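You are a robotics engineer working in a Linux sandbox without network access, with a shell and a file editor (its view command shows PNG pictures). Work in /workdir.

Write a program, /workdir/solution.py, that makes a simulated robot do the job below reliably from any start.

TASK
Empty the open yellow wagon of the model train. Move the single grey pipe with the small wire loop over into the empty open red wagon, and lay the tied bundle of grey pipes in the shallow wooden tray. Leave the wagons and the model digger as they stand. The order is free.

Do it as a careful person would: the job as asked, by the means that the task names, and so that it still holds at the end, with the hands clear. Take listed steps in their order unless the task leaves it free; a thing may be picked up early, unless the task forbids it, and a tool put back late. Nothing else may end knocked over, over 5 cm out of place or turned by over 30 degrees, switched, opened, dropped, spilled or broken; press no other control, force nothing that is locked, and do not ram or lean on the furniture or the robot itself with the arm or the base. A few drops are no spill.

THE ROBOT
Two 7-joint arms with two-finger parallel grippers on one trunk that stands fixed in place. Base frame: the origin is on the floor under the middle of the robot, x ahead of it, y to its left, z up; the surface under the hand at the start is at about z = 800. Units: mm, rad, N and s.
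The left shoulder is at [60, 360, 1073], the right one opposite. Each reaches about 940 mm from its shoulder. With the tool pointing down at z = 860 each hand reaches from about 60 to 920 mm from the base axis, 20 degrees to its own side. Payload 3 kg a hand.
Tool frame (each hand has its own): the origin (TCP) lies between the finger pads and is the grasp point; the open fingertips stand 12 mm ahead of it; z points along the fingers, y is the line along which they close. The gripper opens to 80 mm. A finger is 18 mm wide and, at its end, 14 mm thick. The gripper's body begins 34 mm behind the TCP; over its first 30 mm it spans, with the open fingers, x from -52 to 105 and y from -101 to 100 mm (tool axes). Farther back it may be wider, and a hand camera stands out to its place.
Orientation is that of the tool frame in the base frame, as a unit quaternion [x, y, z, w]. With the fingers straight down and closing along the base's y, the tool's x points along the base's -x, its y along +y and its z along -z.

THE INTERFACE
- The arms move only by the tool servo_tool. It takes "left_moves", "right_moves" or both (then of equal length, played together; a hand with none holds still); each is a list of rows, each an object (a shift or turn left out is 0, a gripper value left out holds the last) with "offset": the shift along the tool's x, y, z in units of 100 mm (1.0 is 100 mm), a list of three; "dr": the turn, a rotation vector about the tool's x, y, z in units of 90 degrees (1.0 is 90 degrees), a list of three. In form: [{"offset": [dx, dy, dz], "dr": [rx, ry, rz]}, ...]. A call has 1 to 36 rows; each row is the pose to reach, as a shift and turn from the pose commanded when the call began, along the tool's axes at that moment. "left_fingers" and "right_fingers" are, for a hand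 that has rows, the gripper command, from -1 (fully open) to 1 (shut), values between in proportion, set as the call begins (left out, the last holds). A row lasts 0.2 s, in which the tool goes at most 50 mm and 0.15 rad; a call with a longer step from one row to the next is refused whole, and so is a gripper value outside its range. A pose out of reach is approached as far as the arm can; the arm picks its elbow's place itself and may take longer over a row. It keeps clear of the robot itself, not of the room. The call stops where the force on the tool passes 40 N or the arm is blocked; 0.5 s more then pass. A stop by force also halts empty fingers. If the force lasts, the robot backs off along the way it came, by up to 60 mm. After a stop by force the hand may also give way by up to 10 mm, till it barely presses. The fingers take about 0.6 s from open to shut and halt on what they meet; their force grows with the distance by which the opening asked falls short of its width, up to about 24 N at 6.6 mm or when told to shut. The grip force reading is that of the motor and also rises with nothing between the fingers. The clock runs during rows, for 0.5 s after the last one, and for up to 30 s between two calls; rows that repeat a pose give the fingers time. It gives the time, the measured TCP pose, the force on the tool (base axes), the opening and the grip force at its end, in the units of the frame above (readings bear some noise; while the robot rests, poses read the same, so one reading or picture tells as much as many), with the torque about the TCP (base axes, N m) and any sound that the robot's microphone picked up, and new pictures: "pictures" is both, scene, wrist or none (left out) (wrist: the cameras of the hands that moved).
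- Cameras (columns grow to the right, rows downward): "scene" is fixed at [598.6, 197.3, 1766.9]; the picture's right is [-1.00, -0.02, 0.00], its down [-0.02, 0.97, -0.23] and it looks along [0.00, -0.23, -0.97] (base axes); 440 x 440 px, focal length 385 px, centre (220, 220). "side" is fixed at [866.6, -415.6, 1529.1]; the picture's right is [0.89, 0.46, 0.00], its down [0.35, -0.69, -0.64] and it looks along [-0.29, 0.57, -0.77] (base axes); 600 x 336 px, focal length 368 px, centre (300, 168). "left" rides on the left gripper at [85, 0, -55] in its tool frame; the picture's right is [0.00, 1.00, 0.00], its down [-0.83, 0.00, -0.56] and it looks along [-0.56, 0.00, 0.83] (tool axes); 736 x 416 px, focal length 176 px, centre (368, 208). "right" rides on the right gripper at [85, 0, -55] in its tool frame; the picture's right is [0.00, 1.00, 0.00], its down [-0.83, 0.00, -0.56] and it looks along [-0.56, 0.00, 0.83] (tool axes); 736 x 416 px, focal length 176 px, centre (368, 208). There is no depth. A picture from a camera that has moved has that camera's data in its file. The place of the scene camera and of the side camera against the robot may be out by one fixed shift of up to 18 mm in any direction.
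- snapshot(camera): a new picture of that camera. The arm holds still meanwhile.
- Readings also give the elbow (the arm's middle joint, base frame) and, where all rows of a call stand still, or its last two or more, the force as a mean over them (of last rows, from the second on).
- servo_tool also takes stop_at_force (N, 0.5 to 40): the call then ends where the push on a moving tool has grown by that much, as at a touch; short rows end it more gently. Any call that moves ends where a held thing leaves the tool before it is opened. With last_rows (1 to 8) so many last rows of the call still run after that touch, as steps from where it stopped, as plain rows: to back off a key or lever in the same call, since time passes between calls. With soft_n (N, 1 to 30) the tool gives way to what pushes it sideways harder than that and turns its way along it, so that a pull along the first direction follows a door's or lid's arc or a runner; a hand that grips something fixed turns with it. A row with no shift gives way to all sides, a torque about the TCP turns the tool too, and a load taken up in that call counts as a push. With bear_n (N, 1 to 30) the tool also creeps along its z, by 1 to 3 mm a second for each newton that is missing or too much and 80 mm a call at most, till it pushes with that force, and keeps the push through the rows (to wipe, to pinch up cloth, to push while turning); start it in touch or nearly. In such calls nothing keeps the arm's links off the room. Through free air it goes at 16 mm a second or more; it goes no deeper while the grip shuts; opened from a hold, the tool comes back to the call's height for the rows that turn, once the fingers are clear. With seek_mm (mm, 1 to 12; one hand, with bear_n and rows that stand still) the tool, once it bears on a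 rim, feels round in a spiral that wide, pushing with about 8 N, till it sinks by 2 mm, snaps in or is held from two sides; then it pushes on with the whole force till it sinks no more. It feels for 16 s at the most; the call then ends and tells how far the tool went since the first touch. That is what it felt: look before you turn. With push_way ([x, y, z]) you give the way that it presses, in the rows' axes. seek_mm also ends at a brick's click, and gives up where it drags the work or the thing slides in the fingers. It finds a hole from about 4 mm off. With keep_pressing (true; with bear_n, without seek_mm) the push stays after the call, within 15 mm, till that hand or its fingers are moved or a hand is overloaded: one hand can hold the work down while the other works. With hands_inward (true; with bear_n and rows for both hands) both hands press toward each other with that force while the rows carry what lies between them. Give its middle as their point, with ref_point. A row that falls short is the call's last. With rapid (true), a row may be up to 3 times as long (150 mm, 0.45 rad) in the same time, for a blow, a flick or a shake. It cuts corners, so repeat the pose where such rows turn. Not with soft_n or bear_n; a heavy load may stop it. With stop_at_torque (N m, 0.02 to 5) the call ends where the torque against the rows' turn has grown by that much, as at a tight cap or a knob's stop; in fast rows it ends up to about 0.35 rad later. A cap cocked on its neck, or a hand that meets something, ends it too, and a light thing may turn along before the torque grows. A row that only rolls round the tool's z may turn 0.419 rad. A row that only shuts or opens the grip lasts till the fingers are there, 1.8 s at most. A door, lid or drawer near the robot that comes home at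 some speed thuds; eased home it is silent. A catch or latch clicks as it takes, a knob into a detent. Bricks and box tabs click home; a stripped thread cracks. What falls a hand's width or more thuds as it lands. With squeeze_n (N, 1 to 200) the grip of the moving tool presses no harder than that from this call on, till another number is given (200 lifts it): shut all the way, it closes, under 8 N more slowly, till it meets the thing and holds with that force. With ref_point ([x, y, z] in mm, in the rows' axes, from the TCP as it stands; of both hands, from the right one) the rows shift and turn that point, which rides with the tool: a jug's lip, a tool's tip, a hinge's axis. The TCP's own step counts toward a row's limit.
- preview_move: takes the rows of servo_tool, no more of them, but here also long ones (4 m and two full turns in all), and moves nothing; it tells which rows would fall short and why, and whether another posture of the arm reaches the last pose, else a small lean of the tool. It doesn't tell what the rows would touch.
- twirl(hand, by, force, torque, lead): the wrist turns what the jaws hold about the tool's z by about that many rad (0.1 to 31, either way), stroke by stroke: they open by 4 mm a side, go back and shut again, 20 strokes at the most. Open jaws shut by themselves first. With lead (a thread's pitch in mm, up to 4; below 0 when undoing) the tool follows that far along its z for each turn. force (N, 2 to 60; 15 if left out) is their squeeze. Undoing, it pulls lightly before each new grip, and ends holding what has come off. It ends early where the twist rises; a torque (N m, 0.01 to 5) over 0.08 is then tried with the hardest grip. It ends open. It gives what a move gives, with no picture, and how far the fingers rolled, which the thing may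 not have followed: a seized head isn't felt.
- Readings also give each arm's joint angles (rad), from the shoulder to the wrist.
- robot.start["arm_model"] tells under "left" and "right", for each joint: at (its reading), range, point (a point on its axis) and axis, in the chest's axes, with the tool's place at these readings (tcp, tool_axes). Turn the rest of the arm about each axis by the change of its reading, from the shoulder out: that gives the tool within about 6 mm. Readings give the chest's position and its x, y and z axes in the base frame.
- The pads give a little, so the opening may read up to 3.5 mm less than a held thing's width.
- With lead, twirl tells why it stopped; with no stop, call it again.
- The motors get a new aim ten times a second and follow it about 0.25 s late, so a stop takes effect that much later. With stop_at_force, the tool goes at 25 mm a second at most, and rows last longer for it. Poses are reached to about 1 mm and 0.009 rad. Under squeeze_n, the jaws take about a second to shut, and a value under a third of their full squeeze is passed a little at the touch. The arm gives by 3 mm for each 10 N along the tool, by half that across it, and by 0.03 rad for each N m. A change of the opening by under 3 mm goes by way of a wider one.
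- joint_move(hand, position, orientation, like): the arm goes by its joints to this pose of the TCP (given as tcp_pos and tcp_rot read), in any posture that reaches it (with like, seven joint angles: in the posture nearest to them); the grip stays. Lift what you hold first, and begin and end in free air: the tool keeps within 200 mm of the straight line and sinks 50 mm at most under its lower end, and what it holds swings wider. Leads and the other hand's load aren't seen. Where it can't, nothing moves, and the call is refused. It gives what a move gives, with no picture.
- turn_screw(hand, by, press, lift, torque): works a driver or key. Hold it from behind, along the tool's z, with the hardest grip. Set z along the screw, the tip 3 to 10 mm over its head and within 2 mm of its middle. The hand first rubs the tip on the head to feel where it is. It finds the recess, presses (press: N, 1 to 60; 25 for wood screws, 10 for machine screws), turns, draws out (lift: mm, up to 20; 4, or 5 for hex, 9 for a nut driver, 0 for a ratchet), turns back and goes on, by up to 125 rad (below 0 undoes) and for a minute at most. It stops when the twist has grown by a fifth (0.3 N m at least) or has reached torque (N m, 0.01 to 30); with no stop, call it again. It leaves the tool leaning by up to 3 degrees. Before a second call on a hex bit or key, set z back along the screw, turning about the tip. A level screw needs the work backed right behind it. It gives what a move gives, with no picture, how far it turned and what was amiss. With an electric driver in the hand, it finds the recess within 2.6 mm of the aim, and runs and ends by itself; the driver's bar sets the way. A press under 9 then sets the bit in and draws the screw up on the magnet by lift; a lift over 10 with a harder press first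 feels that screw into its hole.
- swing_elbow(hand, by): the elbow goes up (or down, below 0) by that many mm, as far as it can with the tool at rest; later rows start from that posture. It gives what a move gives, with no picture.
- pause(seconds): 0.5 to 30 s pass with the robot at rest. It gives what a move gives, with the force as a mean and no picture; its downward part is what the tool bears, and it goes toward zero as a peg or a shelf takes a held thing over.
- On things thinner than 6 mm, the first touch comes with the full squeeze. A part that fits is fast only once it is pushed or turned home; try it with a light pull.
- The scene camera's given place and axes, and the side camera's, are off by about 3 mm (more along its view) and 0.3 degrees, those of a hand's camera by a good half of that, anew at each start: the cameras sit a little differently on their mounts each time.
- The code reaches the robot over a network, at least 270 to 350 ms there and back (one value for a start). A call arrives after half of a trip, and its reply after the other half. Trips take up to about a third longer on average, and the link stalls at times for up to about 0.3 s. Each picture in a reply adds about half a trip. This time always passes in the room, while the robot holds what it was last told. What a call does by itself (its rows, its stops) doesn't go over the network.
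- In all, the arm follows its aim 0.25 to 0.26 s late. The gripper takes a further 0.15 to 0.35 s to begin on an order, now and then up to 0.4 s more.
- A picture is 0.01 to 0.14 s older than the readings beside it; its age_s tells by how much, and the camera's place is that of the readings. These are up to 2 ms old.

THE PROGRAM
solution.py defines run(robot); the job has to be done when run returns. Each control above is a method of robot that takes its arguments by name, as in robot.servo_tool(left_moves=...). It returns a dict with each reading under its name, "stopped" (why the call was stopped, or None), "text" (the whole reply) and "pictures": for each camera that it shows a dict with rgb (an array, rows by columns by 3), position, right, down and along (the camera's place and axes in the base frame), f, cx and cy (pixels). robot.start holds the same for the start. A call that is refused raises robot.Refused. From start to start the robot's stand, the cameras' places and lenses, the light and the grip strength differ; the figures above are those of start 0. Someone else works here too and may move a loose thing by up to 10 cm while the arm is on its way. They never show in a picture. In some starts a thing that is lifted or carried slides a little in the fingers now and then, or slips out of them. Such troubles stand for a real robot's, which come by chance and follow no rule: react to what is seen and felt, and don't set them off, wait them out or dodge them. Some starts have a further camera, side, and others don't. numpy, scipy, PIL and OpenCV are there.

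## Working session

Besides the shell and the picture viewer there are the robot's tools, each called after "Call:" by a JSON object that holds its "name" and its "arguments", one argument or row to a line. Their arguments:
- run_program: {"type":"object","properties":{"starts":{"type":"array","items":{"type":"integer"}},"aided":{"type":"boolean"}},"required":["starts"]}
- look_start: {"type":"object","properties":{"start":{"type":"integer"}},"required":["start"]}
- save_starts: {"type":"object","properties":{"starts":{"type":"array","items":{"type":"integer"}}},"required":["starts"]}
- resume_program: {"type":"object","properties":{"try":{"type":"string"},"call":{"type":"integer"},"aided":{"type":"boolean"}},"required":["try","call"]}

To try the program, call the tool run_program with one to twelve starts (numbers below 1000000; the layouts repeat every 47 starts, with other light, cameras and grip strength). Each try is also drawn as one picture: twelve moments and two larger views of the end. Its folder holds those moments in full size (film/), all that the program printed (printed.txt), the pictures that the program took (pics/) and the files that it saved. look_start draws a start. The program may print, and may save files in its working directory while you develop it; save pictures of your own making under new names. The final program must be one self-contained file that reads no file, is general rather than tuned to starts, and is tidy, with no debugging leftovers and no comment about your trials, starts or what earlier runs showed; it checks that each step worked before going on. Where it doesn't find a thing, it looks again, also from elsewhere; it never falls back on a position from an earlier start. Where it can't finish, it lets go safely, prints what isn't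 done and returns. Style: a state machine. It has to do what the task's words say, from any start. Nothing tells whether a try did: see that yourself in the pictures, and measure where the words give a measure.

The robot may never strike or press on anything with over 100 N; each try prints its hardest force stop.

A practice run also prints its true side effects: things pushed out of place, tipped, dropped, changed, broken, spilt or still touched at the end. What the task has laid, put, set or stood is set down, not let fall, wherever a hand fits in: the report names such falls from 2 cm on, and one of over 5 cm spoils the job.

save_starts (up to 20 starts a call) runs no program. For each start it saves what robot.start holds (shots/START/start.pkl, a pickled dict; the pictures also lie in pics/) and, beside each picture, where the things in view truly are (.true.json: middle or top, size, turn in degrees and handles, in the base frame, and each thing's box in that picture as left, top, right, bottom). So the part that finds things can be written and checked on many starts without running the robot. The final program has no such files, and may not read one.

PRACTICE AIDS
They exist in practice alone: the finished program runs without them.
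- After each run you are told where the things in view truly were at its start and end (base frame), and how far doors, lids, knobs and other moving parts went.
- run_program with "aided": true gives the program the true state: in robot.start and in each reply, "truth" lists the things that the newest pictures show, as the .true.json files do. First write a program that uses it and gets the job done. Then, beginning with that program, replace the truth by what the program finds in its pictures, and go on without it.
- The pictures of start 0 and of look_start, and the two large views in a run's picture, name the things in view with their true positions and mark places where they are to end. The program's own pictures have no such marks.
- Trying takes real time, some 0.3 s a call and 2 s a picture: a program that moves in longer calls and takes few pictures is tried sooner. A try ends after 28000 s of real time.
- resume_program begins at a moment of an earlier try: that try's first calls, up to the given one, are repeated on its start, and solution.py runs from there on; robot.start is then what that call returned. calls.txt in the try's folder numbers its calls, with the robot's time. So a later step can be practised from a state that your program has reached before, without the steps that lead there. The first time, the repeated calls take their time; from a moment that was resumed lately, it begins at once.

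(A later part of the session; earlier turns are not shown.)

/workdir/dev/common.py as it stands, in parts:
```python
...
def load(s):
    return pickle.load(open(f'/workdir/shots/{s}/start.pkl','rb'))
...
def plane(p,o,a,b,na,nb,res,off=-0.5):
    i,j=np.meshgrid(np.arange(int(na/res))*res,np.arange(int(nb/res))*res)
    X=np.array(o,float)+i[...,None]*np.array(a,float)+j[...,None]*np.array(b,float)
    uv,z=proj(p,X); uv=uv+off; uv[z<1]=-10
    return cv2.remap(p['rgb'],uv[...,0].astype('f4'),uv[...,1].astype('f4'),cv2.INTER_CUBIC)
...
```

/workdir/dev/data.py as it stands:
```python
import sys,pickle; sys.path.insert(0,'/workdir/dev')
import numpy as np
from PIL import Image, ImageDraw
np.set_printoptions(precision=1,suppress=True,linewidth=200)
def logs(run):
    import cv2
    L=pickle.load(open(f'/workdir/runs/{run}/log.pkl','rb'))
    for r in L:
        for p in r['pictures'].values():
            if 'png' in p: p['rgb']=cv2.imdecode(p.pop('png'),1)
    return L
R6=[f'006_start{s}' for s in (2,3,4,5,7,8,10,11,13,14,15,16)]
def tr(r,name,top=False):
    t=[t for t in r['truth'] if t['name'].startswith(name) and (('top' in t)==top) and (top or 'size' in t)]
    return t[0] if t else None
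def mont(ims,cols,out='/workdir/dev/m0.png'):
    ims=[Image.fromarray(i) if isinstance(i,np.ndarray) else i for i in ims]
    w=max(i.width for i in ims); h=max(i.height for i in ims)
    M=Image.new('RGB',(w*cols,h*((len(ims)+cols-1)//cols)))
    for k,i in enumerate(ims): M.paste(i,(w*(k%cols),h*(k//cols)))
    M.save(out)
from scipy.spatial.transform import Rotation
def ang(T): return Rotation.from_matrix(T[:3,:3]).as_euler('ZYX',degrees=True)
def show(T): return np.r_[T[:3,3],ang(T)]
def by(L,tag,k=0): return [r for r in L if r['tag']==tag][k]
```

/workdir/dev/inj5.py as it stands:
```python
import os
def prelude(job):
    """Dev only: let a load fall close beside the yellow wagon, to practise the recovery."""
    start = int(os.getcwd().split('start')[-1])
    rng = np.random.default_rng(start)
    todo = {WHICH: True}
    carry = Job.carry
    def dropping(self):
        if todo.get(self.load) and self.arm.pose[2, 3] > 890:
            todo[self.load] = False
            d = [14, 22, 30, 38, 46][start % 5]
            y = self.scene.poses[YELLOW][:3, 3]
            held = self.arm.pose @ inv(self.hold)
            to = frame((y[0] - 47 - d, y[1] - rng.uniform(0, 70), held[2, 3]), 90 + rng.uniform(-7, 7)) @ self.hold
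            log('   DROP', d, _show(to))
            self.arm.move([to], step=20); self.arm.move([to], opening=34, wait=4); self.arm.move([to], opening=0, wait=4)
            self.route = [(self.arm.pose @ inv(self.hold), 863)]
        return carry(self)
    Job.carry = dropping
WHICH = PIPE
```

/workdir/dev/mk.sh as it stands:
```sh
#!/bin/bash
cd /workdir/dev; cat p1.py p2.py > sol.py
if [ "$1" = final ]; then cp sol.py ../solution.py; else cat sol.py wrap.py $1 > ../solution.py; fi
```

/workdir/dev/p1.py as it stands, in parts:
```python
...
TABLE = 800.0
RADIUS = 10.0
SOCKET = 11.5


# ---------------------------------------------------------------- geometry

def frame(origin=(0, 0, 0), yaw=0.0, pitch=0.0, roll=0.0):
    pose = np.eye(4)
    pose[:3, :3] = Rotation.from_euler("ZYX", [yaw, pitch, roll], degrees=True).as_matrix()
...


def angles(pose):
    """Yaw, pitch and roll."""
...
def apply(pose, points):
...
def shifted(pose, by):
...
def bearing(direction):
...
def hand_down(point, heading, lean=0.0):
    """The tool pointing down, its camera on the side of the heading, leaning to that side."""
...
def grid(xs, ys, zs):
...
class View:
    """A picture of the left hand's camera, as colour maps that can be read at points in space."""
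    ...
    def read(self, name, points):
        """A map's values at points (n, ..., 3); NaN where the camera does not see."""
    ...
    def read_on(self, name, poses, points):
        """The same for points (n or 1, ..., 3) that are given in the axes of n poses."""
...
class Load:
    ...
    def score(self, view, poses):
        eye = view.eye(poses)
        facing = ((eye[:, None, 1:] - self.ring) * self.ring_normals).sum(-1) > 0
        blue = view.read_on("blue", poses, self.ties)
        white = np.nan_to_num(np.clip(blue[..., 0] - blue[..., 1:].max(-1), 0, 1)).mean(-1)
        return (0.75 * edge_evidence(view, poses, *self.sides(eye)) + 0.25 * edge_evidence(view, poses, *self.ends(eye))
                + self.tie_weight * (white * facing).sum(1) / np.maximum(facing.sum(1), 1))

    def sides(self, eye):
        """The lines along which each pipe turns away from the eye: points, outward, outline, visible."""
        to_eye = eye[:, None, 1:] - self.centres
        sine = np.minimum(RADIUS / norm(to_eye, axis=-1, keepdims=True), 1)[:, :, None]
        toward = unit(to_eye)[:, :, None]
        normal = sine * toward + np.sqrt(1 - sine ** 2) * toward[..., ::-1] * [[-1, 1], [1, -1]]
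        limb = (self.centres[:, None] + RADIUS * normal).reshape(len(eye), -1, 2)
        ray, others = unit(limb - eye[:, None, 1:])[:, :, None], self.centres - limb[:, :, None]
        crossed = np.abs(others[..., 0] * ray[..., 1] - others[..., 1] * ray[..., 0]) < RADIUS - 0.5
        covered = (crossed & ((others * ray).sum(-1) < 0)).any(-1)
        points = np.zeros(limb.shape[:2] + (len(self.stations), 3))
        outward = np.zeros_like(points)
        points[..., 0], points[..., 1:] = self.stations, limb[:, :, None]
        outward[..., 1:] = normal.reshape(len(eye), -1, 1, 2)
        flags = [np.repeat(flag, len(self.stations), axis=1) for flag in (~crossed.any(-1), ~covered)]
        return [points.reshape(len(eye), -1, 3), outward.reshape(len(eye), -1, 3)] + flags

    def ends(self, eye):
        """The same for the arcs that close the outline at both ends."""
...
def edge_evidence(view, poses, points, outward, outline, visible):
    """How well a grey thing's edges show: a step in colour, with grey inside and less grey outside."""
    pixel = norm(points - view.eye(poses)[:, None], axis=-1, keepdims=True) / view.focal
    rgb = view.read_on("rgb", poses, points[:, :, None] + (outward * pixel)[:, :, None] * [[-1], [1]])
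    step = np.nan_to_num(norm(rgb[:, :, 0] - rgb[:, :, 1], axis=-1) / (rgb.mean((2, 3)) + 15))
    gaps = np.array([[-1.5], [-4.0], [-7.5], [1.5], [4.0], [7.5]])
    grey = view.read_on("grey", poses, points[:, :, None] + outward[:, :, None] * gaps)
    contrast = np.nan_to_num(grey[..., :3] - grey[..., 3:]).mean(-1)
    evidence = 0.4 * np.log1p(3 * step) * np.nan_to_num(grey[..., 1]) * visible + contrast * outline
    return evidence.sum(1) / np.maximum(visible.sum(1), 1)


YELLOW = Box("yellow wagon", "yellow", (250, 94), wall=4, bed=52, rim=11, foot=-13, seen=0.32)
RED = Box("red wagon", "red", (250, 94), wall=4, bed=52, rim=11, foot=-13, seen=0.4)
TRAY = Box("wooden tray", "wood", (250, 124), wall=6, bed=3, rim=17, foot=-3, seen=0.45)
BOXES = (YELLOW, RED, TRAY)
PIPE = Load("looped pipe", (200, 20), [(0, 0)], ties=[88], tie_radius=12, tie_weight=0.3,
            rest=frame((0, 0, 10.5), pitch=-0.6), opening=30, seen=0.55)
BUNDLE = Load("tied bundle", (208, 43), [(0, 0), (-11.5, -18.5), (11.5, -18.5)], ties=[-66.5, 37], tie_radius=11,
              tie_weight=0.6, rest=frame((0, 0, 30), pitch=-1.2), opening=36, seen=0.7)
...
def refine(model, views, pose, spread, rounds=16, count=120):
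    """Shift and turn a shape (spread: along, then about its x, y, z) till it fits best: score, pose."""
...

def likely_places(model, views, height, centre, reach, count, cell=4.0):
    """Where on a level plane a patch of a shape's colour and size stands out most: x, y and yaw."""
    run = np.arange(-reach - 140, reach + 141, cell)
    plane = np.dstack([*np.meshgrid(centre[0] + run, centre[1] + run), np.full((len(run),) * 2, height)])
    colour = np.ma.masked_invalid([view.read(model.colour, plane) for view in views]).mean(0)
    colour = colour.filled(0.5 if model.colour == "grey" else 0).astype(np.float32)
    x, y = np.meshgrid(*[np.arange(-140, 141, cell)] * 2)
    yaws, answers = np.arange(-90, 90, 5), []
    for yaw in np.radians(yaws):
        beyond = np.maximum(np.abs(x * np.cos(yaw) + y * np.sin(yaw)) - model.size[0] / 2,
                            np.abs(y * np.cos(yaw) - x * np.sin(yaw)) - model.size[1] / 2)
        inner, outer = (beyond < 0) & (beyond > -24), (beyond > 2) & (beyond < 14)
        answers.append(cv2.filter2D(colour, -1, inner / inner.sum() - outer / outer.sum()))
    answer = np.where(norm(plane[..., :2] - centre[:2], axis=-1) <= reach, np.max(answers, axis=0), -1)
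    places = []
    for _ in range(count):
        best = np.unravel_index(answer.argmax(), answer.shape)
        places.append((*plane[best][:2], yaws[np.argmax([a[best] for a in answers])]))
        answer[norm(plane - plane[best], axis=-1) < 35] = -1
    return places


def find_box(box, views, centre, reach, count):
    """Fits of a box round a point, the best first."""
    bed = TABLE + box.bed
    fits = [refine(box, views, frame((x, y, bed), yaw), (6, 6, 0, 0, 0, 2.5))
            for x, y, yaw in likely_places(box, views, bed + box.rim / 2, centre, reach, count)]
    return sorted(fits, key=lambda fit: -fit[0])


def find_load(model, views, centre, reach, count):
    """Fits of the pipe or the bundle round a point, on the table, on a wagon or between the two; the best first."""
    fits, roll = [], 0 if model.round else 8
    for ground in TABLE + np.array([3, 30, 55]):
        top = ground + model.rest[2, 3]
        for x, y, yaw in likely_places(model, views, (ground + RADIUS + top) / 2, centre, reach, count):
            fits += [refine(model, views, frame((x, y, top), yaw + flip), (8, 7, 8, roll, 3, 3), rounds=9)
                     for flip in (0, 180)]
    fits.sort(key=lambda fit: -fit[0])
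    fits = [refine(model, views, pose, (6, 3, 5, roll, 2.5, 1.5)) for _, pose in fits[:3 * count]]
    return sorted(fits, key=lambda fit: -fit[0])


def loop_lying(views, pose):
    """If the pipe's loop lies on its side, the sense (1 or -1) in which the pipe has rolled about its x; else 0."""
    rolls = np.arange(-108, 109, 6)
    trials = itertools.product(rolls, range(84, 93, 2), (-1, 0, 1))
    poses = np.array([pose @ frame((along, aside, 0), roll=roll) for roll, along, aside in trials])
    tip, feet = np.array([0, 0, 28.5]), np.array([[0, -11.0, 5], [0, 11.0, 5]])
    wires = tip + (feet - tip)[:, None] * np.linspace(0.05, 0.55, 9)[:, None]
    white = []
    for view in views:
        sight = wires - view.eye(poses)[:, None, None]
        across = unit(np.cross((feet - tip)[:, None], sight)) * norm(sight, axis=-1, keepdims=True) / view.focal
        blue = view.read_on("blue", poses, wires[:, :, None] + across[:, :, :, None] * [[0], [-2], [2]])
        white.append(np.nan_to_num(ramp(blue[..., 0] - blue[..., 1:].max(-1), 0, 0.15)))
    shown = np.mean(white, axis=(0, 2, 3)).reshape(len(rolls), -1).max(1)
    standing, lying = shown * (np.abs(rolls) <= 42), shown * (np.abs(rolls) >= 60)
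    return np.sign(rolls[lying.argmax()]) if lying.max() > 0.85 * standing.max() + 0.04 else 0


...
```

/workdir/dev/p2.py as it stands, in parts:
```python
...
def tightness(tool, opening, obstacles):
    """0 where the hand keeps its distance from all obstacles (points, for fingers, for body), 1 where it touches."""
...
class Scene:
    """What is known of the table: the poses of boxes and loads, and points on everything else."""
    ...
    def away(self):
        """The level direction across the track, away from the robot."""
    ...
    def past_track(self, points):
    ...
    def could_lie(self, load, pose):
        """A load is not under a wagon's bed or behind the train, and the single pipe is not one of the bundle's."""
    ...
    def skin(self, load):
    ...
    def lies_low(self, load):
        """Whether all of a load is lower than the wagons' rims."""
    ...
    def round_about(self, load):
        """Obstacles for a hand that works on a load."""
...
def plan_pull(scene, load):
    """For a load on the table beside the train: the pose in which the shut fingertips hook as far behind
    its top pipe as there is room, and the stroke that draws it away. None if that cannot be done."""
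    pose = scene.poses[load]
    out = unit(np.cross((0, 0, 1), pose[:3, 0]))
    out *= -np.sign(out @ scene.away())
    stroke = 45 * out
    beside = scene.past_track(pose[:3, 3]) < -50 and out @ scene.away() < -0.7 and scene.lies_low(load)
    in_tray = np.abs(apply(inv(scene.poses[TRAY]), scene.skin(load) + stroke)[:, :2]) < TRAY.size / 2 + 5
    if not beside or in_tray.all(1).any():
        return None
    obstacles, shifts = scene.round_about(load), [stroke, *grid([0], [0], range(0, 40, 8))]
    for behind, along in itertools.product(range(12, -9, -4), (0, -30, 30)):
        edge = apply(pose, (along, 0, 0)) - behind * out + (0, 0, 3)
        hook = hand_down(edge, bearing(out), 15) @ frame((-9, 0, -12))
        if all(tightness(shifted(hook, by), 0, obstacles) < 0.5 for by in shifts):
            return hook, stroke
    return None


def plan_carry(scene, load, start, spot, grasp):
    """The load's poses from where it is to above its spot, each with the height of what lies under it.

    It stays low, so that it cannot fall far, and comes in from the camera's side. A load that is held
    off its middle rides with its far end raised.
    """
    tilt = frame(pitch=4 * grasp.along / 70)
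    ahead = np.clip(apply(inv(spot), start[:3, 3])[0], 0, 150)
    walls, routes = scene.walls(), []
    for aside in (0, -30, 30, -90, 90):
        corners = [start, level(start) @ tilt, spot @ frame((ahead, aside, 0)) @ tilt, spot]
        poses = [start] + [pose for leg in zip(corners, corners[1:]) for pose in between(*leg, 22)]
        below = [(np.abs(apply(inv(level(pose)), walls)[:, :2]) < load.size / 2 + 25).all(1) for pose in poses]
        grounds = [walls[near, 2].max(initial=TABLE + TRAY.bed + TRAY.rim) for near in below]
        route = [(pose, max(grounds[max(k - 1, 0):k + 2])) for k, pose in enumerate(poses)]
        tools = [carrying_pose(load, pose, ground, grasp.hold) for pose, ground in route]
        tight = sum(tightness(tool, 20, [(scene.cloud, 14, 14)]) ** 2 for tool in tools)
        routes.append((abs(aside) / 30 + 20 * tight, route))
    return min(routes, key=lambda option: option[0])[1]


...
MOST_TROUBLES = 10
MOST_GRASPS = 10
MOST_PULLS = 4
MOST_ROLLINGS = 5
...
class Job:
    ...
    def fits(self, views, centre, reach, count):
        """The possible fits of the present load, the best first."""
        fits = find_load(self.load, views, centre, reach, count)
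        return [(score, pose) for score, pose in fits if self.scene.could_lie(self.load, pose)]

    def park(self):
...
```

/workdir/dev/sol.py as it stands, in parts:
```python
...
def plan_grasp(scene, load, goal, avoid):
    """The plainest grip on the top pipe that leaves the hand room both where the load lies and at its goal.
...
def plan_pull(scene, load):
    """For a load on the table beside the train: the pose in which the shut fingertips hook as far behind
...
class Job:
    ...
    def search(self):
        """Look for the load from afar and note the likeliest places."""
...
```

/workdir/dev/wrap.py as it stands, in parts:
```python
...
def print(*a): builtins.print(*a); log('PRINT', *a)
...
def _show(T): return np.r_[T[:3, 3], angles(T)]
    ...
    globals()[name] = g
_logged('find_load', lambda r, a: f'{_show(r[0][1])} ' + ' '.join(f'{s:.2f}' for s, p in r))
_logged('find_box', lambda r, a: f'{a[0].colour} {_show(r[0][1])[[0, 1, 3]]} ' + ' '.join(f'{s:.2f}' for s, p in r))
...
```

View /workdir/dev/m0.png

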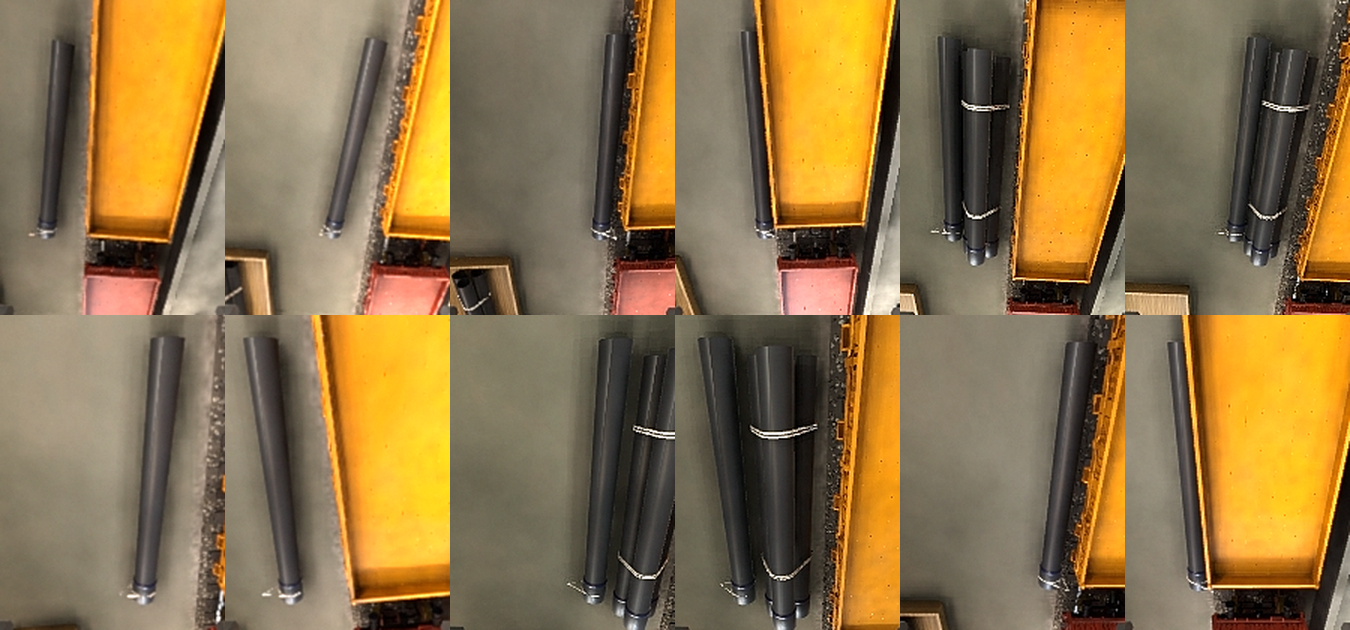

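```bash
cd /workdir/dev; python3 - <<'E'
s=open('p1.py').read()
# two-sided candidates, elongated suppression
old=s[s.index('    x, y = np.meshgrid(*[np.arange(-140, 141, cell)] * 2)'):s.index('def find_box')]
new='''    offsets = np.dstack(np.meshgrid(*[np.arange(-140, 141, cell)] * 2))
    yaws, answers = np.arange(-90, 90, 5), []
    for yaw in yaws:
        local = offsets @ frame(yaw=yaw)[:2, :2]
        beyond = (np.abs(local) - model.size / 2).max(-1)
        around = (beyond > 2) & (beyond < 14)
        parts = (beyond < 0) & (beyond > -24), around & (local[..., 1] > 0), around & (local[..., 1] < 0)
        inner, left, right = [cv2.filter2D(colour, -1, part / part.sum()) for part in parts]
        answers.append(inner - np.maximum(left, right))
    answer = np.where(norm(plane[..., :2] - centre[:2], axis=-1) <= reach, np.max(answers, axis=0), -1)
    places = []
    for _ in range(count):
        best = np.unravel_index(answer.argmax(), answer.shape)
        yaw = yaws[np.argmax([a[best] for a in answers])]
        places.append((*plane[best][:2], yaw))
        answer[norm(apply(inv(frame(plane[best], yaw)), plane) / SUP, axis=-1) < 1] = -1
    return places


'''
s=s.replace(old,new).replace('SOCKET = 11.5\n','SOCKET = 11.5\nSUP = (70, 25, 1)\nDARK = 0\nTWO = 0\n')
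old=s[s.index('        return (0.75 * edge_evidence'):s.index('    def sides')]
new='''        sides = self.sides(eye)
        if self.round:
            both = [edge_evidence(view, poses, *half) for half in zip(*[np.split(part, 2, axis=1) for part in sides])]
            side = (1 - TWO) * np.mean(both, axis=0) + TWO * np.min(both, axis=0)
        else:
            side = edge_evidence(view, poses, *sides)
        return (0.75 * side + 0.25 * edge_evidence(view, poses, *self.ends(eye))
                + self.tie_weight * (white * facing).sum(1) / np.maximum(facing.sum(1), 1))

'''
s=s.replace(old,new)
s=s.replace('''    contrast = np.nan_to_num(grey[..., :3] - grey[..., 3:]).mean(-1)
''','''    contrast = grey[..., :3] - grey[..., 3:]
    if DARK:
        blue = view.read_on("blue", poses, points[:, :, None] + outward[:, :, None] * gaps)
        contrast = contrast + DARK * grey[..., :3] * grey[..., 3:] * np.clip(blue[..., 3:] - blue[..., :3], -1, 1)
    contrast = np.nan_to_num(contrast).mean(-1)
''')
s=s.replace('def find_load(model, views, centre, reach, count):','def find_load(model, views, centre, reach, count, possible):')
s=s.replace('''    fits.sort(key=lambda fit: -fit[0])
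    fits = [refine(model, views, pose, (6, 3, 5, roll, 2.5, 1.5)) for _, pose in fits[:3 * count]]
    return sorted(fits, key=lambda fit: -fit[0])
''','''    fits = sorted((fit for fit in fits if possible(fit[1])), key=lambda fit: -fit[0])
    fits = [refine(model, views, pose, (6, 3, 5, roll, 2.5, 1.5)) for _, pose in fits[:3 * count]]
    return sorted((fit for fit in fits if possible(fit[1])), key=lambda fit: -fit[0])
''')
open('x1.py','w').write(s)
open('xsol.py','w').write(s+open('p2.py').read())
E
cat > t31.py <<'E'
from data import *
import xsol; from xsol import *
import cv2,time
cv2.setNumThreads(1)
xsol.TWO,xsol.DARK=float(sys.argv[1]),float(sys.argv[2]); CNT=int(sys.argv[3])
S=pickle.load(open('pipeset.pkl','rb'))
def dec(r):
    for p in r['pictures'].values():
        if 'png' in p: p['rgb']=cv2.imdecode(p.pop('png'),1)
    return r
ks=[int(k) for k in sys.argv[4:]] or range(len(S))
for k in ks:
    o=S[k]; cal=View(dec(o['first'])).calibration; vs=[View(dec(r),cal) for r in o['rs']]
    dx,dy=[(0,0),(0,-50),(-100,0),(-50,0),(-50,-50),(-100,-50)][int(o['run'].split('start')[1])%47%6]
    sc=Scene(); sc.poses={YELLOW:frame((744+dx,228+dy,852),90),RED:frame((744+dx,-76+dy,852),90),TRAY:frame((500+dx,-100+dy,803),90),BUNDLE:frame((500+dx,-100+dy,833),90)}
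    b=tr(o['rs'][0],'tied')
    if b: sc.poses[BUNDLE]=frame(np.array(b['centre'])+(0,0,10),b['yaw'])
    if o['state']=='LOCATE': c=np.mean([v.tool[:3,3] for v in vs],0); c[1]=np.mean([c[1],o['truth']['centre'][1]]); a=(c,140,CNT)
    else: a=(np.mean([sc.poses[b][:3,3] for b in BOXES],0),420,4)
    t0=time.time(); fits=find_load(PIPE,vs,*a,lambda p: sc.could_lie(PIPE,p))
    t=np.array(o['truth']['centre']); ok=lambda p: abs(p[0,3]-t[0])<14 and abs(p[1,3]-t[1])<20 and abs(p[2,3]-t[2]+6)<22
    good=[(s,p) for s,p in fits if ok(p)]; bad=[(s,p) for s,p in fits if not ok(p)]
    # wrong fits when the pipe is disregarded
    other=find_load(PIPE,vs,*a,lambda p: sc.could_lie(PIPE,p) and abs(p[0,3]-t[0])+max(0,abs(p[1,3]-t[1])-150)>20) if t[2]<850 else []
    f=lambda l: f'{l[0][0]:.2f} {np.r_[l[0][1][:3,3]-t,ang(l[0][1])[1]].round().astype(int)}' if l else '-'
    print(k,o['state'][0],f(good),'| bad',f(bad),'| else',f(other),flush=True)
E
K="35 36 38 44 48 52 53 54 56 60 61 67 68 69 71 0 5 40"
(python3 t31.py 0 0 2 $K > a.txt & python3 t31.py 0.6 0 2 $K > b.txt; wait; python3 t31.py 0.6 1 2 $K > c.txt & python3 t31.py 0 1 2 $K > d.txt; wait); for f in a b c d; do echo $f; cat $f.txt; done
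```

```text
a
35 L 0.57 [  6  -2 -10  -2] | bad - | else -
36 L 0.61 [ 8 -3 -5 -1] | bad 0.45 [  4 -41  -6   1] | else 0.16 [-30 -17  53   5]
38 L 0.76 [ 8 -4 -6 -1] | bad - | else 0.29 [ 35 -17  69 -13]
44 L 0.62 [-7  1  9 10] | bad 0.19 [-41 -82  30  -9] | else 0.19 [-41 -82  30  -9]
48 L 0.58 [-7  5 11  9] | bad 0.21 [-43 -20   6  -5] | else 0.21 [-43 -20   6  -5]
52 L 0.52 [-6  3 -4 -1] | bad - | else -
53 S 0.68 [-7  0 -5  0] | bad - | else -
54 S 0.70 [-7 -1 -5 -1] | bad - | else -
56 S - | bad 0.21 [-360   39  -17    1] | else 0.21 [-360   39  -17    1]
60 L - | bad - | else -
61 L 0.78 [ 9 -3  2 -1] | bad - | else -
67 L 0.60 [-1  2 -6 -2] | bad - | else 0.17 [-59 -90   4 -12]
68 S - | bad - | else -
69 S - | bad - | else -
71 S - | bad 0.51 [127  15  62   7] | else 0.51 [127  15  62   7]
0 L 1.22 [ 0  2 -8 -1] | bad - | else -
5 L 1.00 [  0  -1 -12   0] | bad 0.79 [  0 -31 -11  -1] | else -
40 L 0.93 [ 8 -3 -6  0] | bad 0.74 [  8 -33  -6  -1] | else -
b
35 L 0.53 [ 6 -2 -9  0] | bad - | else -
36 L 0.56 [ 8 -3 -4 -1] | bad 0.15 [-15 -87  21  -1] | else 0.15 [-21 -10  36  -4]
38 L 0.73 [ 8 -4 -6 -1] | bad - | else 0.27 [ 34 -16  68 -14]
44 L 0.54 [-6  1  8  9] | bad 0.21 [-39 -70  47  -5] | else 0.21 [-39 -70  47  -5]
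48 L 0.46 [-7  0 13 13] | bad 0.44 [ -8   1  17 -13] | else 0.21 [-43 -20   5  -6]
52 L 0.44 [-7  3  3  4] | bad - | else -
53 S 0.64 [-7  0 -5  0] | bad - | else -
54 S 0.67 [-7 -1 -5 -1] | bad - | else -
56 S - | bad 0.18 [-355   49   20   20] | else 0.18 [-355   49   20   20]
60 L - | bad - | else -
61 L 0.75 [ 9 -3  3 -1] | bad - | else -
67 L 0.57 [-1  2 -6 -2] | bad - | else 0.17 [-59 -90   4 -11]
68 S - | bad - | else -
69 S - | bad - | else -
71 S - | bad 0.44 [128   3  62  12] | else 0.44 [128   3  62  12]
0 L 1.20 [ 0  2 -7  0] | bad - | else -
5 L 0.95 [ 0  0 -9  1] | bad 0.74 [  0 -30  -7  -3] | else -
40 L 0.89 [ 9 -3 -4  1] | bad 0.61 [ 8 63 -6  4] | else -
c
35 L 0.63 [  6  -2 -10  -2] | bad - | else -
36 L 0.64 [ 8 -4 -5 -1] | bad 0.50 [  4 -41  -5   0] | else 0.14 [-22  -9  53 -10]
38 L 0.77 [ 8 -4 -6 -2] | bad - | else 0.30 [ 35 -16  67 -13]
44 L 0.60 [-6  1  1  5] | bad 0.18 [ -34 -105   -5    6] | else 0.18 [ -34 -105   -5    6]
48 L 0.49 [ -7  10   7 -11] | bad 0.47 [-8 21  7 -4] | else 0.23 [-26 -16   0  -3]
52 L 0.50 [-6  3 -3  0] | bad - | else -
53 S 0.78 [-7  0 -5  0] | bad - | else -
54 S 0.82 [-8 -1 -5 -1] | bad - | else -
56 S - | bad 0.18 [-355   49   23   20] | else 0.18 [-355   49   23   20]
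60 L - | bad - | else -
61 L 0.70 [ 9 -3  2 -1] | bad - | else -
67 L 0.70 [-1  1 -7 -2] | bad 0.17 [-12 -69  28  -2] | else 0.15 [-60 -67   1  -5]
68 S - | bad - | else -
69 S - | bad - | else -
71 S - | bad 0.42 [113   1  70   8] | else 0.42 [113   1  70   8]
0 L 1.19 [ 0  2 -7  0] | bad - | else -
5 L 0.96 [ 0  0 -9  1] | bad 0.74 [  0 -29  -7  -3] | else -
40 L 0.89 [ 9 -3 -4  1] | bad 0.85 [ 9 22 -5  4] | else -
d
35 L 0.67 [  6  -2 -10  -2] | bad - | else -
36 L 0.69 [ 9 -3 -5 -1] | bad - | else 0.14 [ -33 -159   41   -2]
38 L 0.80 [ 8 -4 -6 -1] | bad - | else 0.31 [ 36 -17  67 -11]
44 L 0.67 [-6  1  8  9] | bad 0.66 [-6 20 12 -6] | else 0.18 [-43 -82  30  -7]
48 L 0.62 [-7  4 11  9] | bad 0.62 [-7 27 15 -5] | else 0.23 [-25 -16   1  -3]
52 L 0.59 [-6  3 -4 -1] | bad - | else -
53 S 0.83 [-7  0 -5  0] | bad - | else -
54 S 0.85 [-8 -1 -5 -1] | bad - | else -
56 S - | bad 0.53 [104 -12  72 -29] | else 0.53 [104 -12  72 -29]
60 L - | bad - | else -
61 L 0.78 [ 9 -3  2 -1] | bad - | else -
67 L 0.72 [-1  1 -6 -1] | bad - | else 0.18 [-59 -67   0  -5]
68 S - | bad - | else -
69 S - | bad - | else -
71 S - | bad 0.49 [114  29  70  -7] | else 0.49 [114  29  70  -7]
0 L 1.21 [ 0  3 -8 -1] | bad 1.02 [  0 -33  -7  -4] | else -
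5 L 1.01 [  0  -1 -12   0] | bad - | else -
40 L 0.93 [ 8 -3 -6  0] | bad - | else -
```

```bash
cd /workdir/dev; python3 - <<'E'
s=open('p1.py').read()
old=s[s.index('def likely_places'):s.index('def loop_lying')]
new='''def likely_places(model, views, height, centre, reach, cell=4.0):
    """Where on a level plane a patch of a shape's colour and size stands out on both sides, the clearest first."""
    run = np.arange(-reach - 140, reach + 141, cell)
    plane = np.dstack([*np.meshgrid(centre[0] + run, centre[1] + run), np.full((len(run),) * 2, height)])
    colour = np.ma.masked_invalid([view.read(model.colour, plane) for view in views]).mean(0)
    colour = colour.filled(0.5 if model.colour == "grey" else 0).astype(np.float32)
    offsets = np.dstack(np.meshgrid(*[np.arange(-140, 141, cell)] * 2))
    yaws, answers = np.arange(-90, 90, 5), []
    for yaw in yaws:
        local = offsets @ frame(yaw=yaw)[:2, :2]
        beyond = (np.abs(local) - model.size / 2).max(-1)
        around = (beyond > 2) & (beyond < 14)
        parts = (beyond < 0) & (beyond > -24), around & (local[..., 1] > 0), around & (local[..., 1] < 0)
        inner, left, right = [cv2.filter2D(colour, -1, part / part.sum()) for part in parts]
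        answers.append(inner - np.maximum(left, right))
    answer = np.where(norm(plane[..., :2] - centre[:2], axis=-1) <= reach, np.max(answers, axis=0), -1)
    for _ in range(30):
        best = np.unravel_index(answer.argmax(), answer.shape)
        place = frame(plane[best], yaws[np.argmax([a[best] for a in answers])])
        answer[norm(apply(inv(place), plane)[..., :2] / (70, 25), axis=-1) < 1] = -1
        yield place


def find_box(box, views, centre, reach, count):
    """Fits of a box round a point, the best first."""
    places = likely_places(box, views, TABLE + box.bed + box.rim / 2, centre, reach)
    fits = [refine(box, views, shifted(place, (0, 0, -box.rim / 2)), (6, 6, 0, 0, 0, 2.5))
            for place in itertools.islice(places, count)]
    return sorted(fits, key=lambda fit: -fit[0])


def find_load(model, views, centre, reach, count, possible):
    """Fits of the pipe or the bundle round a point, on the table, on a wagon or between the two; the best first."""
    def ranked(fits):
        return sorted((fit for fit in fits if possible(fit[1])), key=lambda fit: -fit[0])

    rough, roll = [], 0 if model.round else 8
    rise = (model.rest[2, 3] - RADIUS) / 2
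    for ground in TABLE + np.array([3, 30, 55]):
        places = likely_places(model, views, ground + RADIUS + rise, centre, reach)
        for pose in itertools.islice(filter(possible, (shifted(place, (0, 0, rise)) for place in places)), count):
            rough += [refine(model, views, pose @ frame(yaw=flip), (8, 7, 8, roll, 3, 3), rounds=9) for flip in (0, 180)]
    return ranked(refine(model, views, pose, (6, 3, 5, roll, 2.5, 1.5)) for _, pose in ranked(rough)[:3 * count])


'''
s=s.replace(old,new).replace('opening=30, seen=0.55','opening=30, seen=0.45')
s=s.replace('''            rough += [refine(model, views, pose @ frame(yaw=flip), (8, 7, 8, roll, 3, 3), rounds=9) for flip in (0, 180)]
''','''            rough += [refine(model, views, pose @ frame(yaw=flip), (8, 7, 8, roll, 3, 3), rounds=9)
                      for flip in (0, 180)]
''')
open('p1.py','w').write(s)
s=open('p2.py').read()
s=s.replace('''        fits = find_load(self.load, views, centre, reach, count)
        return [(score, pose) for score, pose in fits if self.scene.could_lie(self.load, pose)]
''','''        return find_load(self.load, views, centre, reach, count, lambda pose: self.scene.could_lie(self.load, pose))
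''')
old=s[s.index('    pose = scene.poses[load]\n    out = unit'):s.index('def plan_carry')]
new='''    pose = frame((*scene.poses[load][:2, 3], TABLE + load.rest[2, 3]), angles(scene.poses[load])[0])
    out = pose[:3, 1] * -np.sign(pose[:3, 1] @ scene.away())
    stroke = 45 * out
    beside = -180 < scene.past_track(pose[:3, 3]) < -50 and out @ scene.away() < -0.7 and scene.lies_low(load)
    in_tray = np.abs(apply(inv(scene.poses[TRAY]), scene.skin(load) + stroke)[:, :2]) < TRAY.size / 2 + 5
    if not beside or in_tray.all(1).any():
        return None
    obstacles, shifts = scene.round_about(load), [stroke, *grid([0], [0], range(0, 40, 8))]
    for behind, lean, along in itertools.product(range(12, -9, -4), (15, 22), (0, -30, 30)):
        edge = apply(pose, (along, -0, 3)) - behind * out
        hook = hand_down(edge, bearing(out), lean) @ frame((-9, 0, -12))
        if all(tightness(shifted(hook, by), 0, obstacles) < 0.5 for by in shifts):
            return hook, stroke
    return None


'''.replace('-0, 3','0, 3')
s=s.replace(old,new).replace('MOST_GRASPS = 10','MOST_GRASPS = 14').replace('MOST_PULLS = 4','MOST_PULLS = 7')
open('p2.py','w').write(s)
s=open('wrap.py').read()
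s=s.replace("lambda r, a: f'{_show(r[0][1])} '","lambda r, a: f'{_show(r[0][1]) if r else None} '")
open('wrap.py','w').write(s)
s=open('t31.py').read().replace('import xsol; from xsol import *','import sol as xsol; from sol import *')
open('t31.py','w').write(s)
E
./mk.sh inj5.py; (python3 t31.py 0 0 2 $(seq 0 2 72) > a.txt & python3 t31.py 0 0 2 $(seq 1 2 72) > b.txt; wait); cat a.txt b.txt | sort -n | cut -c1-62 | paste - - | column -t -s$'\t'; cat t27.py | head -30
```

```text
from data import *
import sol as S
from numpy.linalg import inv,norm
sc=S.Scene(); sc.cloud=np.load('../runs/022_start40/cloud.npy')
sc.poses={S.YELLOW:S.frame((643.8,171.7,852),-89.9),S.RED:S.frame((644.4,-128.7,852),-88.4),S.TRAY:S.frame((341.6,-202.1,803),-71.7),S.BUNDLE:S.frame((566.8,142.9,831.2),-86.4,-1.2,-1.2)}
pose=S.toward_camera(sc.poses[S.BUNDLE]); here=sc.close_by(S.BUNDLE,pose)
for roll in (0,-6,6,-12,12,-18,18):
  for depth in (6,7.5):
    hold=S.frame(roll=roll)@S.hand_down((0,0,depth),0,0); g=pose@hold
    bed=S.toward_camera(sc.poses[S.TRAY]); rest=S.frame((0,0,30)); there=sc.close_by(S.BUNDLE,bed@rest)
    print(roll,depth,[round(S.tightness(g,36,[o]),2) for o in here],[round(S.tightness(g,0,[o]),2) for o in here],'lay',[round(S.tightness(bed@rest@hold,36,[o]),2) for o in there])
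c=sc.cloud; print(c[(c[:,0]<700)&(np.abs(c[:,1]-143)<120)])
for x in (590,584,578,572,567,560,552,546,540,530):
    sc.poses[S.TRAY]=S.frame((400,-150,803),-90); sc.poses[S.BUNDLE]=S.frame((x,142.9,831.2),-86.4,-1.2,-1.2)
    import time; t=time.time(); g=S.plan_grasp(sc,S.BUNDLE,S.TRAY,[]); t=time.time()-t
    p=S.plan_pull(sc,S.BUNDLE); print(x,g and (round(g.cost,1),show(g.hold)),round(t),p and (show(p[0]),p[1]))bash: column: command not found
```

```bash
cd /workdir/dev; cat a.txt b.txt | sort -n | sed 's/  */ /g; s/\[ /[/g; s/| else -//; s/| bad -//' | cut -c1-62 | paste - - ; cat > t32.py <<'E'
from data import *
import sol as S
sc=S.Scene(); sc.cloud=np.load('../runs/027_start51/cloud.npy')
sc.poses={S.YELLOW:S.frame((694,178,852),-90),S.RED:S.frame((694,-126,852),-90),S.TRAY:S.frame((450,-150,803),-90),S.BUNDLE:S.frame((450,-150,833),-90)}
for x in (642,636,630,620,600,560,540,520):
    sc.poses[S.PIPE]=S.frame((x,111,812),-91)
    g=S.plan_grasp(sc,S.PIPE,S.RED,[]); p=S.plan_pull(sc,S.PIPE); print(x,g and (round(g.cost,1),show(g.hold)),p and show(p[0]))
E
python3 t32.py
```

```text
0 L 1.22 [0 2 -8 -1] | bad 1.00 [1 -42 -10 0] 	1 L 0.98 [0 1 -8 0] | bad 0.67 [0 62 -9 1] 
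2 L 1.16 [0 -1 -8 -1] | bad 0.11 [-166 -48 0 -1] 	3 L 0.99 [0 -1 -9 -1] | bad 0.79 [0 -34 -9 -1] 
4 L - | bad 0.19 [-29 146 -6 -9] 	5 L 1.00 [0 -1 -12 0] | bad 0.79 [0 -31 -11 -1] 
6 L 1.14 [0 0 -9 -1]  	7 L 0.92 [0 0 -10 -1] | bad 0.74 [1 -30 -9 -1] 
8 L - | bad 0.11 [-121 -124 -8 -1] 	9 L 0.99 [-6 -2 -10 -1] | bad 0.78 [-6 -32 -9 -1] 
10 L 1.14 [0 1 -9 -1]  	11 L 0.92 [0 0 -10 -1] | bad 0.84 [0 26 -11 1] 
12 L 1.17 [0 -1 -9 -1] | bad 0.97 [0 -34 -7 -4] 	13 L 0.94 [0 -1 -10 0] | bad 0.75 [0 -31 -9 -2] 
14 L 0.95 [0 -2 -10 0] | bad 0.75 [0 -32 -10 -1] 	15 L 1.17 [0 0 -9 -1] | bad 0.45 [-77 -2 -9 1] 
16 L 0.98 [0 0 -10 -1] | bad 0.79 [0 -28 -10 -1] 	17 L 0.98 [0 0 -10 -1] | bad 0.77 [-1 -30 -9 -1] 
18 L 1.35 [0 1 -8 -1] | bad 0.26 [-168 24 -52 1] 	19 L 1.15 [0 1 -8 0] | bad 0.81 [0 67 -9 1] 
20 L 1.17 [0 1 -8 0] | bad 0.99 [0 26 -9 2] 	21 L 1.19 [0 -1 -8 -1] | bad 0.98 [0 -35 -7 -5] 
22 L 1.00 [0 -4 -10 0] | bad 0.26 [-72 104 -49 -11] 	23 L 0.98 [0 -4 -10 0] | bad 0.30 [-142 63 -33 -1] 
24 L 1.24 [0 -2 -8 -1] | bad 0.37 [-78 103 -43 10] 	25 L 1.01 [0 -3 -8 0] | bad 0.81 [0 -27 -8 -1] 
26 L 1.01 [0 -3 -8 0] | bad 0.81 [0 -32 -8 -1] 	27 L 1.24 [0 -1 -9 -1] | bad 0.10 [-161 -3 0 -4] 
28 L 1.06 [0 -2 -9 0] | bad 0.97 [0 26 -11 2] 	29 L 1.09 [0 -1 -10 -1] | bad 0.32 [-76 -70 -10 -1] 
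30 L 0.85 [-1 -3 -10 0] | bad 0.70 [-2 -33 -9 -2] 	31 L 1.32 [-5 1 -6 -1] | bad 1.05 [-5 -33 -4 -4] 
32 L 1.14 [-5 0 -6 0] | bad 0.99 [-5 26 -7 0] 	33 L 1.14 [1 -2 -12 -1] | bad 0.32 [-74 -73 -11 -1] 
34 L 1.05 [0 -1 -13 -3] | bad 0.95 [0 21 -13 -1] 	35 L 0.57 [6 -2 -10 -2]  | else 0.18 [-24 -60 9 2]
36 L 0.61 [8 -3 -5 -1] | bad 0.45 [4 -41 -6 1] | else 0.20 [-3	37 L 0.70 [9 -4 -5 -1]  | else 0.18 [49 -45 61 2]
38 L 0.76 [8 -4 -6 -1]  | else 0.29 [35 -17 69 -13]	39 L 0.83 [8 -5 -5 -1]  | else 0.29 [32 -18 55 -3]
40 L 0.93 [8 -3 -6 0] | bad 0.74 [8 -33 -6 -1] 	41 L 0.92 [5 -3 -10 -1] | bad 0.73 [5 -36 -10 -1] 
42 L 1.20 [1 1 -10 -1] | bad 0.99 [0 -35 -9 -4] 	43 L 1.11 [1 0 -11 -2] | bad 0.09 [-103 -118 -16 2] 
44 L 0.62 [-7 1 9 10] | bad 0.22 [-40 -63 56 1] | else 0.22 [-	45 L 0.58 [-7 5 12 9] | bad 0.56 [-7 27 16 -4] | else 0.22 [-7
46 L 0.58 [-7 9 14 8] | bad 0.55 [-7 24 15 -6] | else 0.22 [-7	47 L 0.59 [-7 2 14 13] | bad 0.57 [-7 8 16 -9] | else 0.22 [-5
48 L 0.58 [-7 5 11 9] | bad 0.21 [-78 -103 38 -5] | else 0.21 	49 L 0.57 [-7 5 11 9] | bad 0.54 [-7 23 16 -8] | else 0.24 [-7
50 L 0.58 [-7 5 13 8] | bad 0.56 [-8 7 16 -9] | else 0.27 [-86	51 L 1.15 [-5 2 -5 -1] | bad 0.17 [-106 -102 -47 -9] 
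52 L 0.52 [-6 3 -4 -1]  | else 0.17 [-26 -93 29 -3]	53 S 0.68 [-7 0 -5 0] | bad 0.57 [-14 6 8 13] | else 0.45 [-16
54 S 0.70 [-7 -1 -5 0] | bad 0.44 [-25 18 41 -26] | else 0.44 	55 S 0.68 [-7 0 -6 -1] | bad 0.49 [-19 17 26 -15] | else 0.41 
56 S 0.64 [-9 -1 -5 0] | bad 0.35 [66 251 37 -6] | else 0.36 [	57 S 0.65 [-7 0 -5 -1] | bad 0.47 [42 -484 -14 -5] | else 0.47
58 L 1.25 [1 -2 -10 -1] | bad 1.00 [1 -46 -11 -1] 	59 L 1.17 [0 -3 -10 -2] | bad 0.40 [-85 114 -35 8] 
60 L - | bad 0.21 [-29 -51 38 -3] | else 0.30 [74 124 -5 4]	61 L 0.78 [9 -3 2 -1] | bad 0.22 [-16 -57 32 -10] | else 0.44 
62 L 0.84 [5 -3 -8 -1]  | else 0.30 [44 -1 11 -3]	63 L 0.91 [6 -3 -8 -1]  | else 0.25 [33 -9 51 5]
64 L 1.01 [5 -3 -8 -1] | bad 0.81 [5 -34 -7 -1] 	65 L 1.02 [5 -3 -8 -1] | bad 0.96 [5 20 -8 2] 
66 L 1.24 [0 1 -7 -1] | bad 0.15 [-115 -115 -10 3] 	67 L 0.60 [-1 2 -6 -2]  | else 0.17 [-59 -90 4 -12]
68 S 0.68 [-2 -2 -7 -1] | bad 0.41 [78 237 39 -12] | else 0.41	69 S 0.65 [-1 -2 -6 -1] | bad 0.40 [89 226 32 -5] | else 0.40 
70 S 0.64 [-1 -1 -7 -1] | bad 0.39 [53 -513 13 -15] | else 0.3	71 S 0.57 [-1 -2 -7 -1] | bad 0.50 [74 240 35 -13] | else 0.50
72 S - | bad 0.57 [126 -361 64 21] | else 0.57 [126 -361 64 21	
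642 None None
636 None [631.3  81.1 828.  179.   22.  180. ]
630 None [629.8 111.  828.  179.   22.  180. ]
620 None [631.3  80.8 828.  179.   22.  180. ]
600 None [617.6 110.7 827.4 179.   15.  180. ]
560 (np.float64(13.7), array([ 84. ,   0.8,   7.5,  -0.7,   7. , 174. ])) [577.6 110.7 827.4 179.   15.  180. ]
540 (np.float64(9.9), array([ 70. ,   0.8,   7.5,  -1.5,  13.9, 173.8])) [557.6 110.7 827.4 179.   15.  180. ]
520 (np.float64(4.8), array([ 84.,   0.,   6.,   0.,  14., 180.])) [537.6 110.7 827.4 179.   15.  180. ]
```

```bash
cd /workdir/dev; python3 - <<'E'
from data import *
S=pickle.load(open('pipeset.pkl','rb'))
for k in (4,8): o=S[k]; print(o['run'],o['truth']['centre'],o['line'][:70],[np.round(r['left_tcp_pos']) for r in o['rs']])
E
cat > t33.py <<'E'
from data import *
import glob,os,re,cv2
cv2.setNumThreads(1)
from sol import *
ds=sorted(glob.glob('/workdir/runs/02[3567]_start*'))[int(sys.argv[1])::2]
for d in ds:
    run=os.path.basename(d); L=logs(run); byn={r['n']:r for r in L}; v0=View(L[0]); cal=v0.calibration
    dx,dy=[(0,0),(0,-50),(-100,0),(-50,0),(-50,-50),(-100,-50)][int(run.split('start')[1])%47%6]
    sc=Scene(); sc.poses={YELLOW:frame((744+dx,228+dy,852),90),RED:frame((744+dx,-76+dy,852),90),TRAY:frame((500+dx,-100+dy,803),90)}
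    msg=[]
    for b in BOXES:
        s,p=find_box(b,[v0],v0.tool[:3,3]+(100,-50,0),480,4)[0]; msg.append(f'{s:.2f}/{norm(p[:2,3]-sc.poses[b][:2,3]):.0f}')
    msg.append('|'); cur=None; looks=[]
    for l in open(d+'/out.txt').read().split('\n'):
        w=l.split()
        if not w: continue
        if w[0].isupper() and len(w[0])>3 and not l.startswith(' '): cur=(w[0],w[-1]); looks=[]
        if len(w)>1 and w[1]=='look': looks.append(int(w[0]))
        if w[0]=='find_load' and cur==('LOCATE','bundle'):
            vs=[View(byn[n],cal) for n in looks[-2:]]; old=np.array(re.search(r'\[(.*)\]',l).group(1).split(),float); so=float(l.split(']')[1].split()[0])
            c=np.mean([v.tool[:3,3] for v in vs],0)
            s,p=find_load(BUNDLE,vs,c,140,2,lambda p: sc.could_lie(BUNDLE,p))[0]
            e=norm(p[:3,3]-old[:3]); msg.append('ok' if e<2.5 and s>so-0.02 else f'[{s:.2f} vs {so:.2f} d{e:.0f}]')
    print(run,*msg,flush=True)
E
(python3 t33.py 0 > a.txt & python3 t33.py 1 > b.txt; wait); cat a.txt b.txt | sort
```

```text
021_start41 [713.0, 194.0, 871.0] find_load [713.5 193.9 859.3 -89.8  -1.3   0. ] 1.21 1.21 1.21 1.21 1. [array([730., 176., 987.]), array([653., 174., 987.])]
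022_start41 [723.0, 195.0, 869.0] find_load [718.  194.2 859.4 -90.9  -1.    0. ] 1.21 1.21 1.21 1.21 1. [array([732., 174., 987.]), array([653., 175., 985.])]
023_start45 0.45/51 0.61/50 0.78/48 | ok ok ok ok ok
023_start46 0.55/52 0.69/52 0.80/51 | ok ok ok ok ok
023_start47 0.38/2 0.54/8 0.74/3 | ok ok ok ok ok
023_start48 0.42/6 0.50/6 0.81/1 | ok ok ok ok ok
023_start49 0.52/3 0.60/1 0.74/2 | ok ok ok ok ok
025_start1 0.41/6 0.60/7 0.76/1 | ok ok ok
025_start2 0.53/6 0.66/2 0.73/3 | ok ok ok
025_start47 0.39/3 0.56/7 0.72/3 | ok ok ok
026_start100 0.38/7 0.54/6 0.74/2 | ok ok ok ok ok
026_start101 0.42/6 0.53/9 0.75/5 | ok ok ok ok
026_start102 0.51/7 0.73/5 0.73/4 | ok ok ok
026_start103 0.42/5 0.54/6 0.70/3 | ok ok ok
026_start104 0.48/6 0.67/7 0.77/2 | ok ok ok ok
026_start105 0.55/4 0.66/2 0.78/2 | ok ok ok
026_start106 0.37/5 0.48/6 0.74/1 | ok ok ok ok ok ok ok
026_start107 0.42/6 0.55/9 0.71/5 | ok ok ok
026_start108 0.52/4 0.69/2 0.71/3 | ok ok ok ok ok ok
026_start109 0.40/5 0.53/5 0.77/0 | ok ok ok
026_start110 0.47/3 0.59/3 0.78/1 | ok ok ok
026_start111 0.53/1 0.70/1 0.79/4 | ok ok ok
027_start50 0.43/7 0.66/6 0.70/3 | ok ok ok
027_start51 0.46/5 0.65/10 0.72/6 | ok ok ok
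027_start52 0.54/4 0.66/3 0.82/1 | ok ok ok
027_start53 0.39/4 0.64/6 0.67/5 | ok ok ok ok ok
027_start54 0.42/5 0.50/5 0.79/2 | ok ok ok
```

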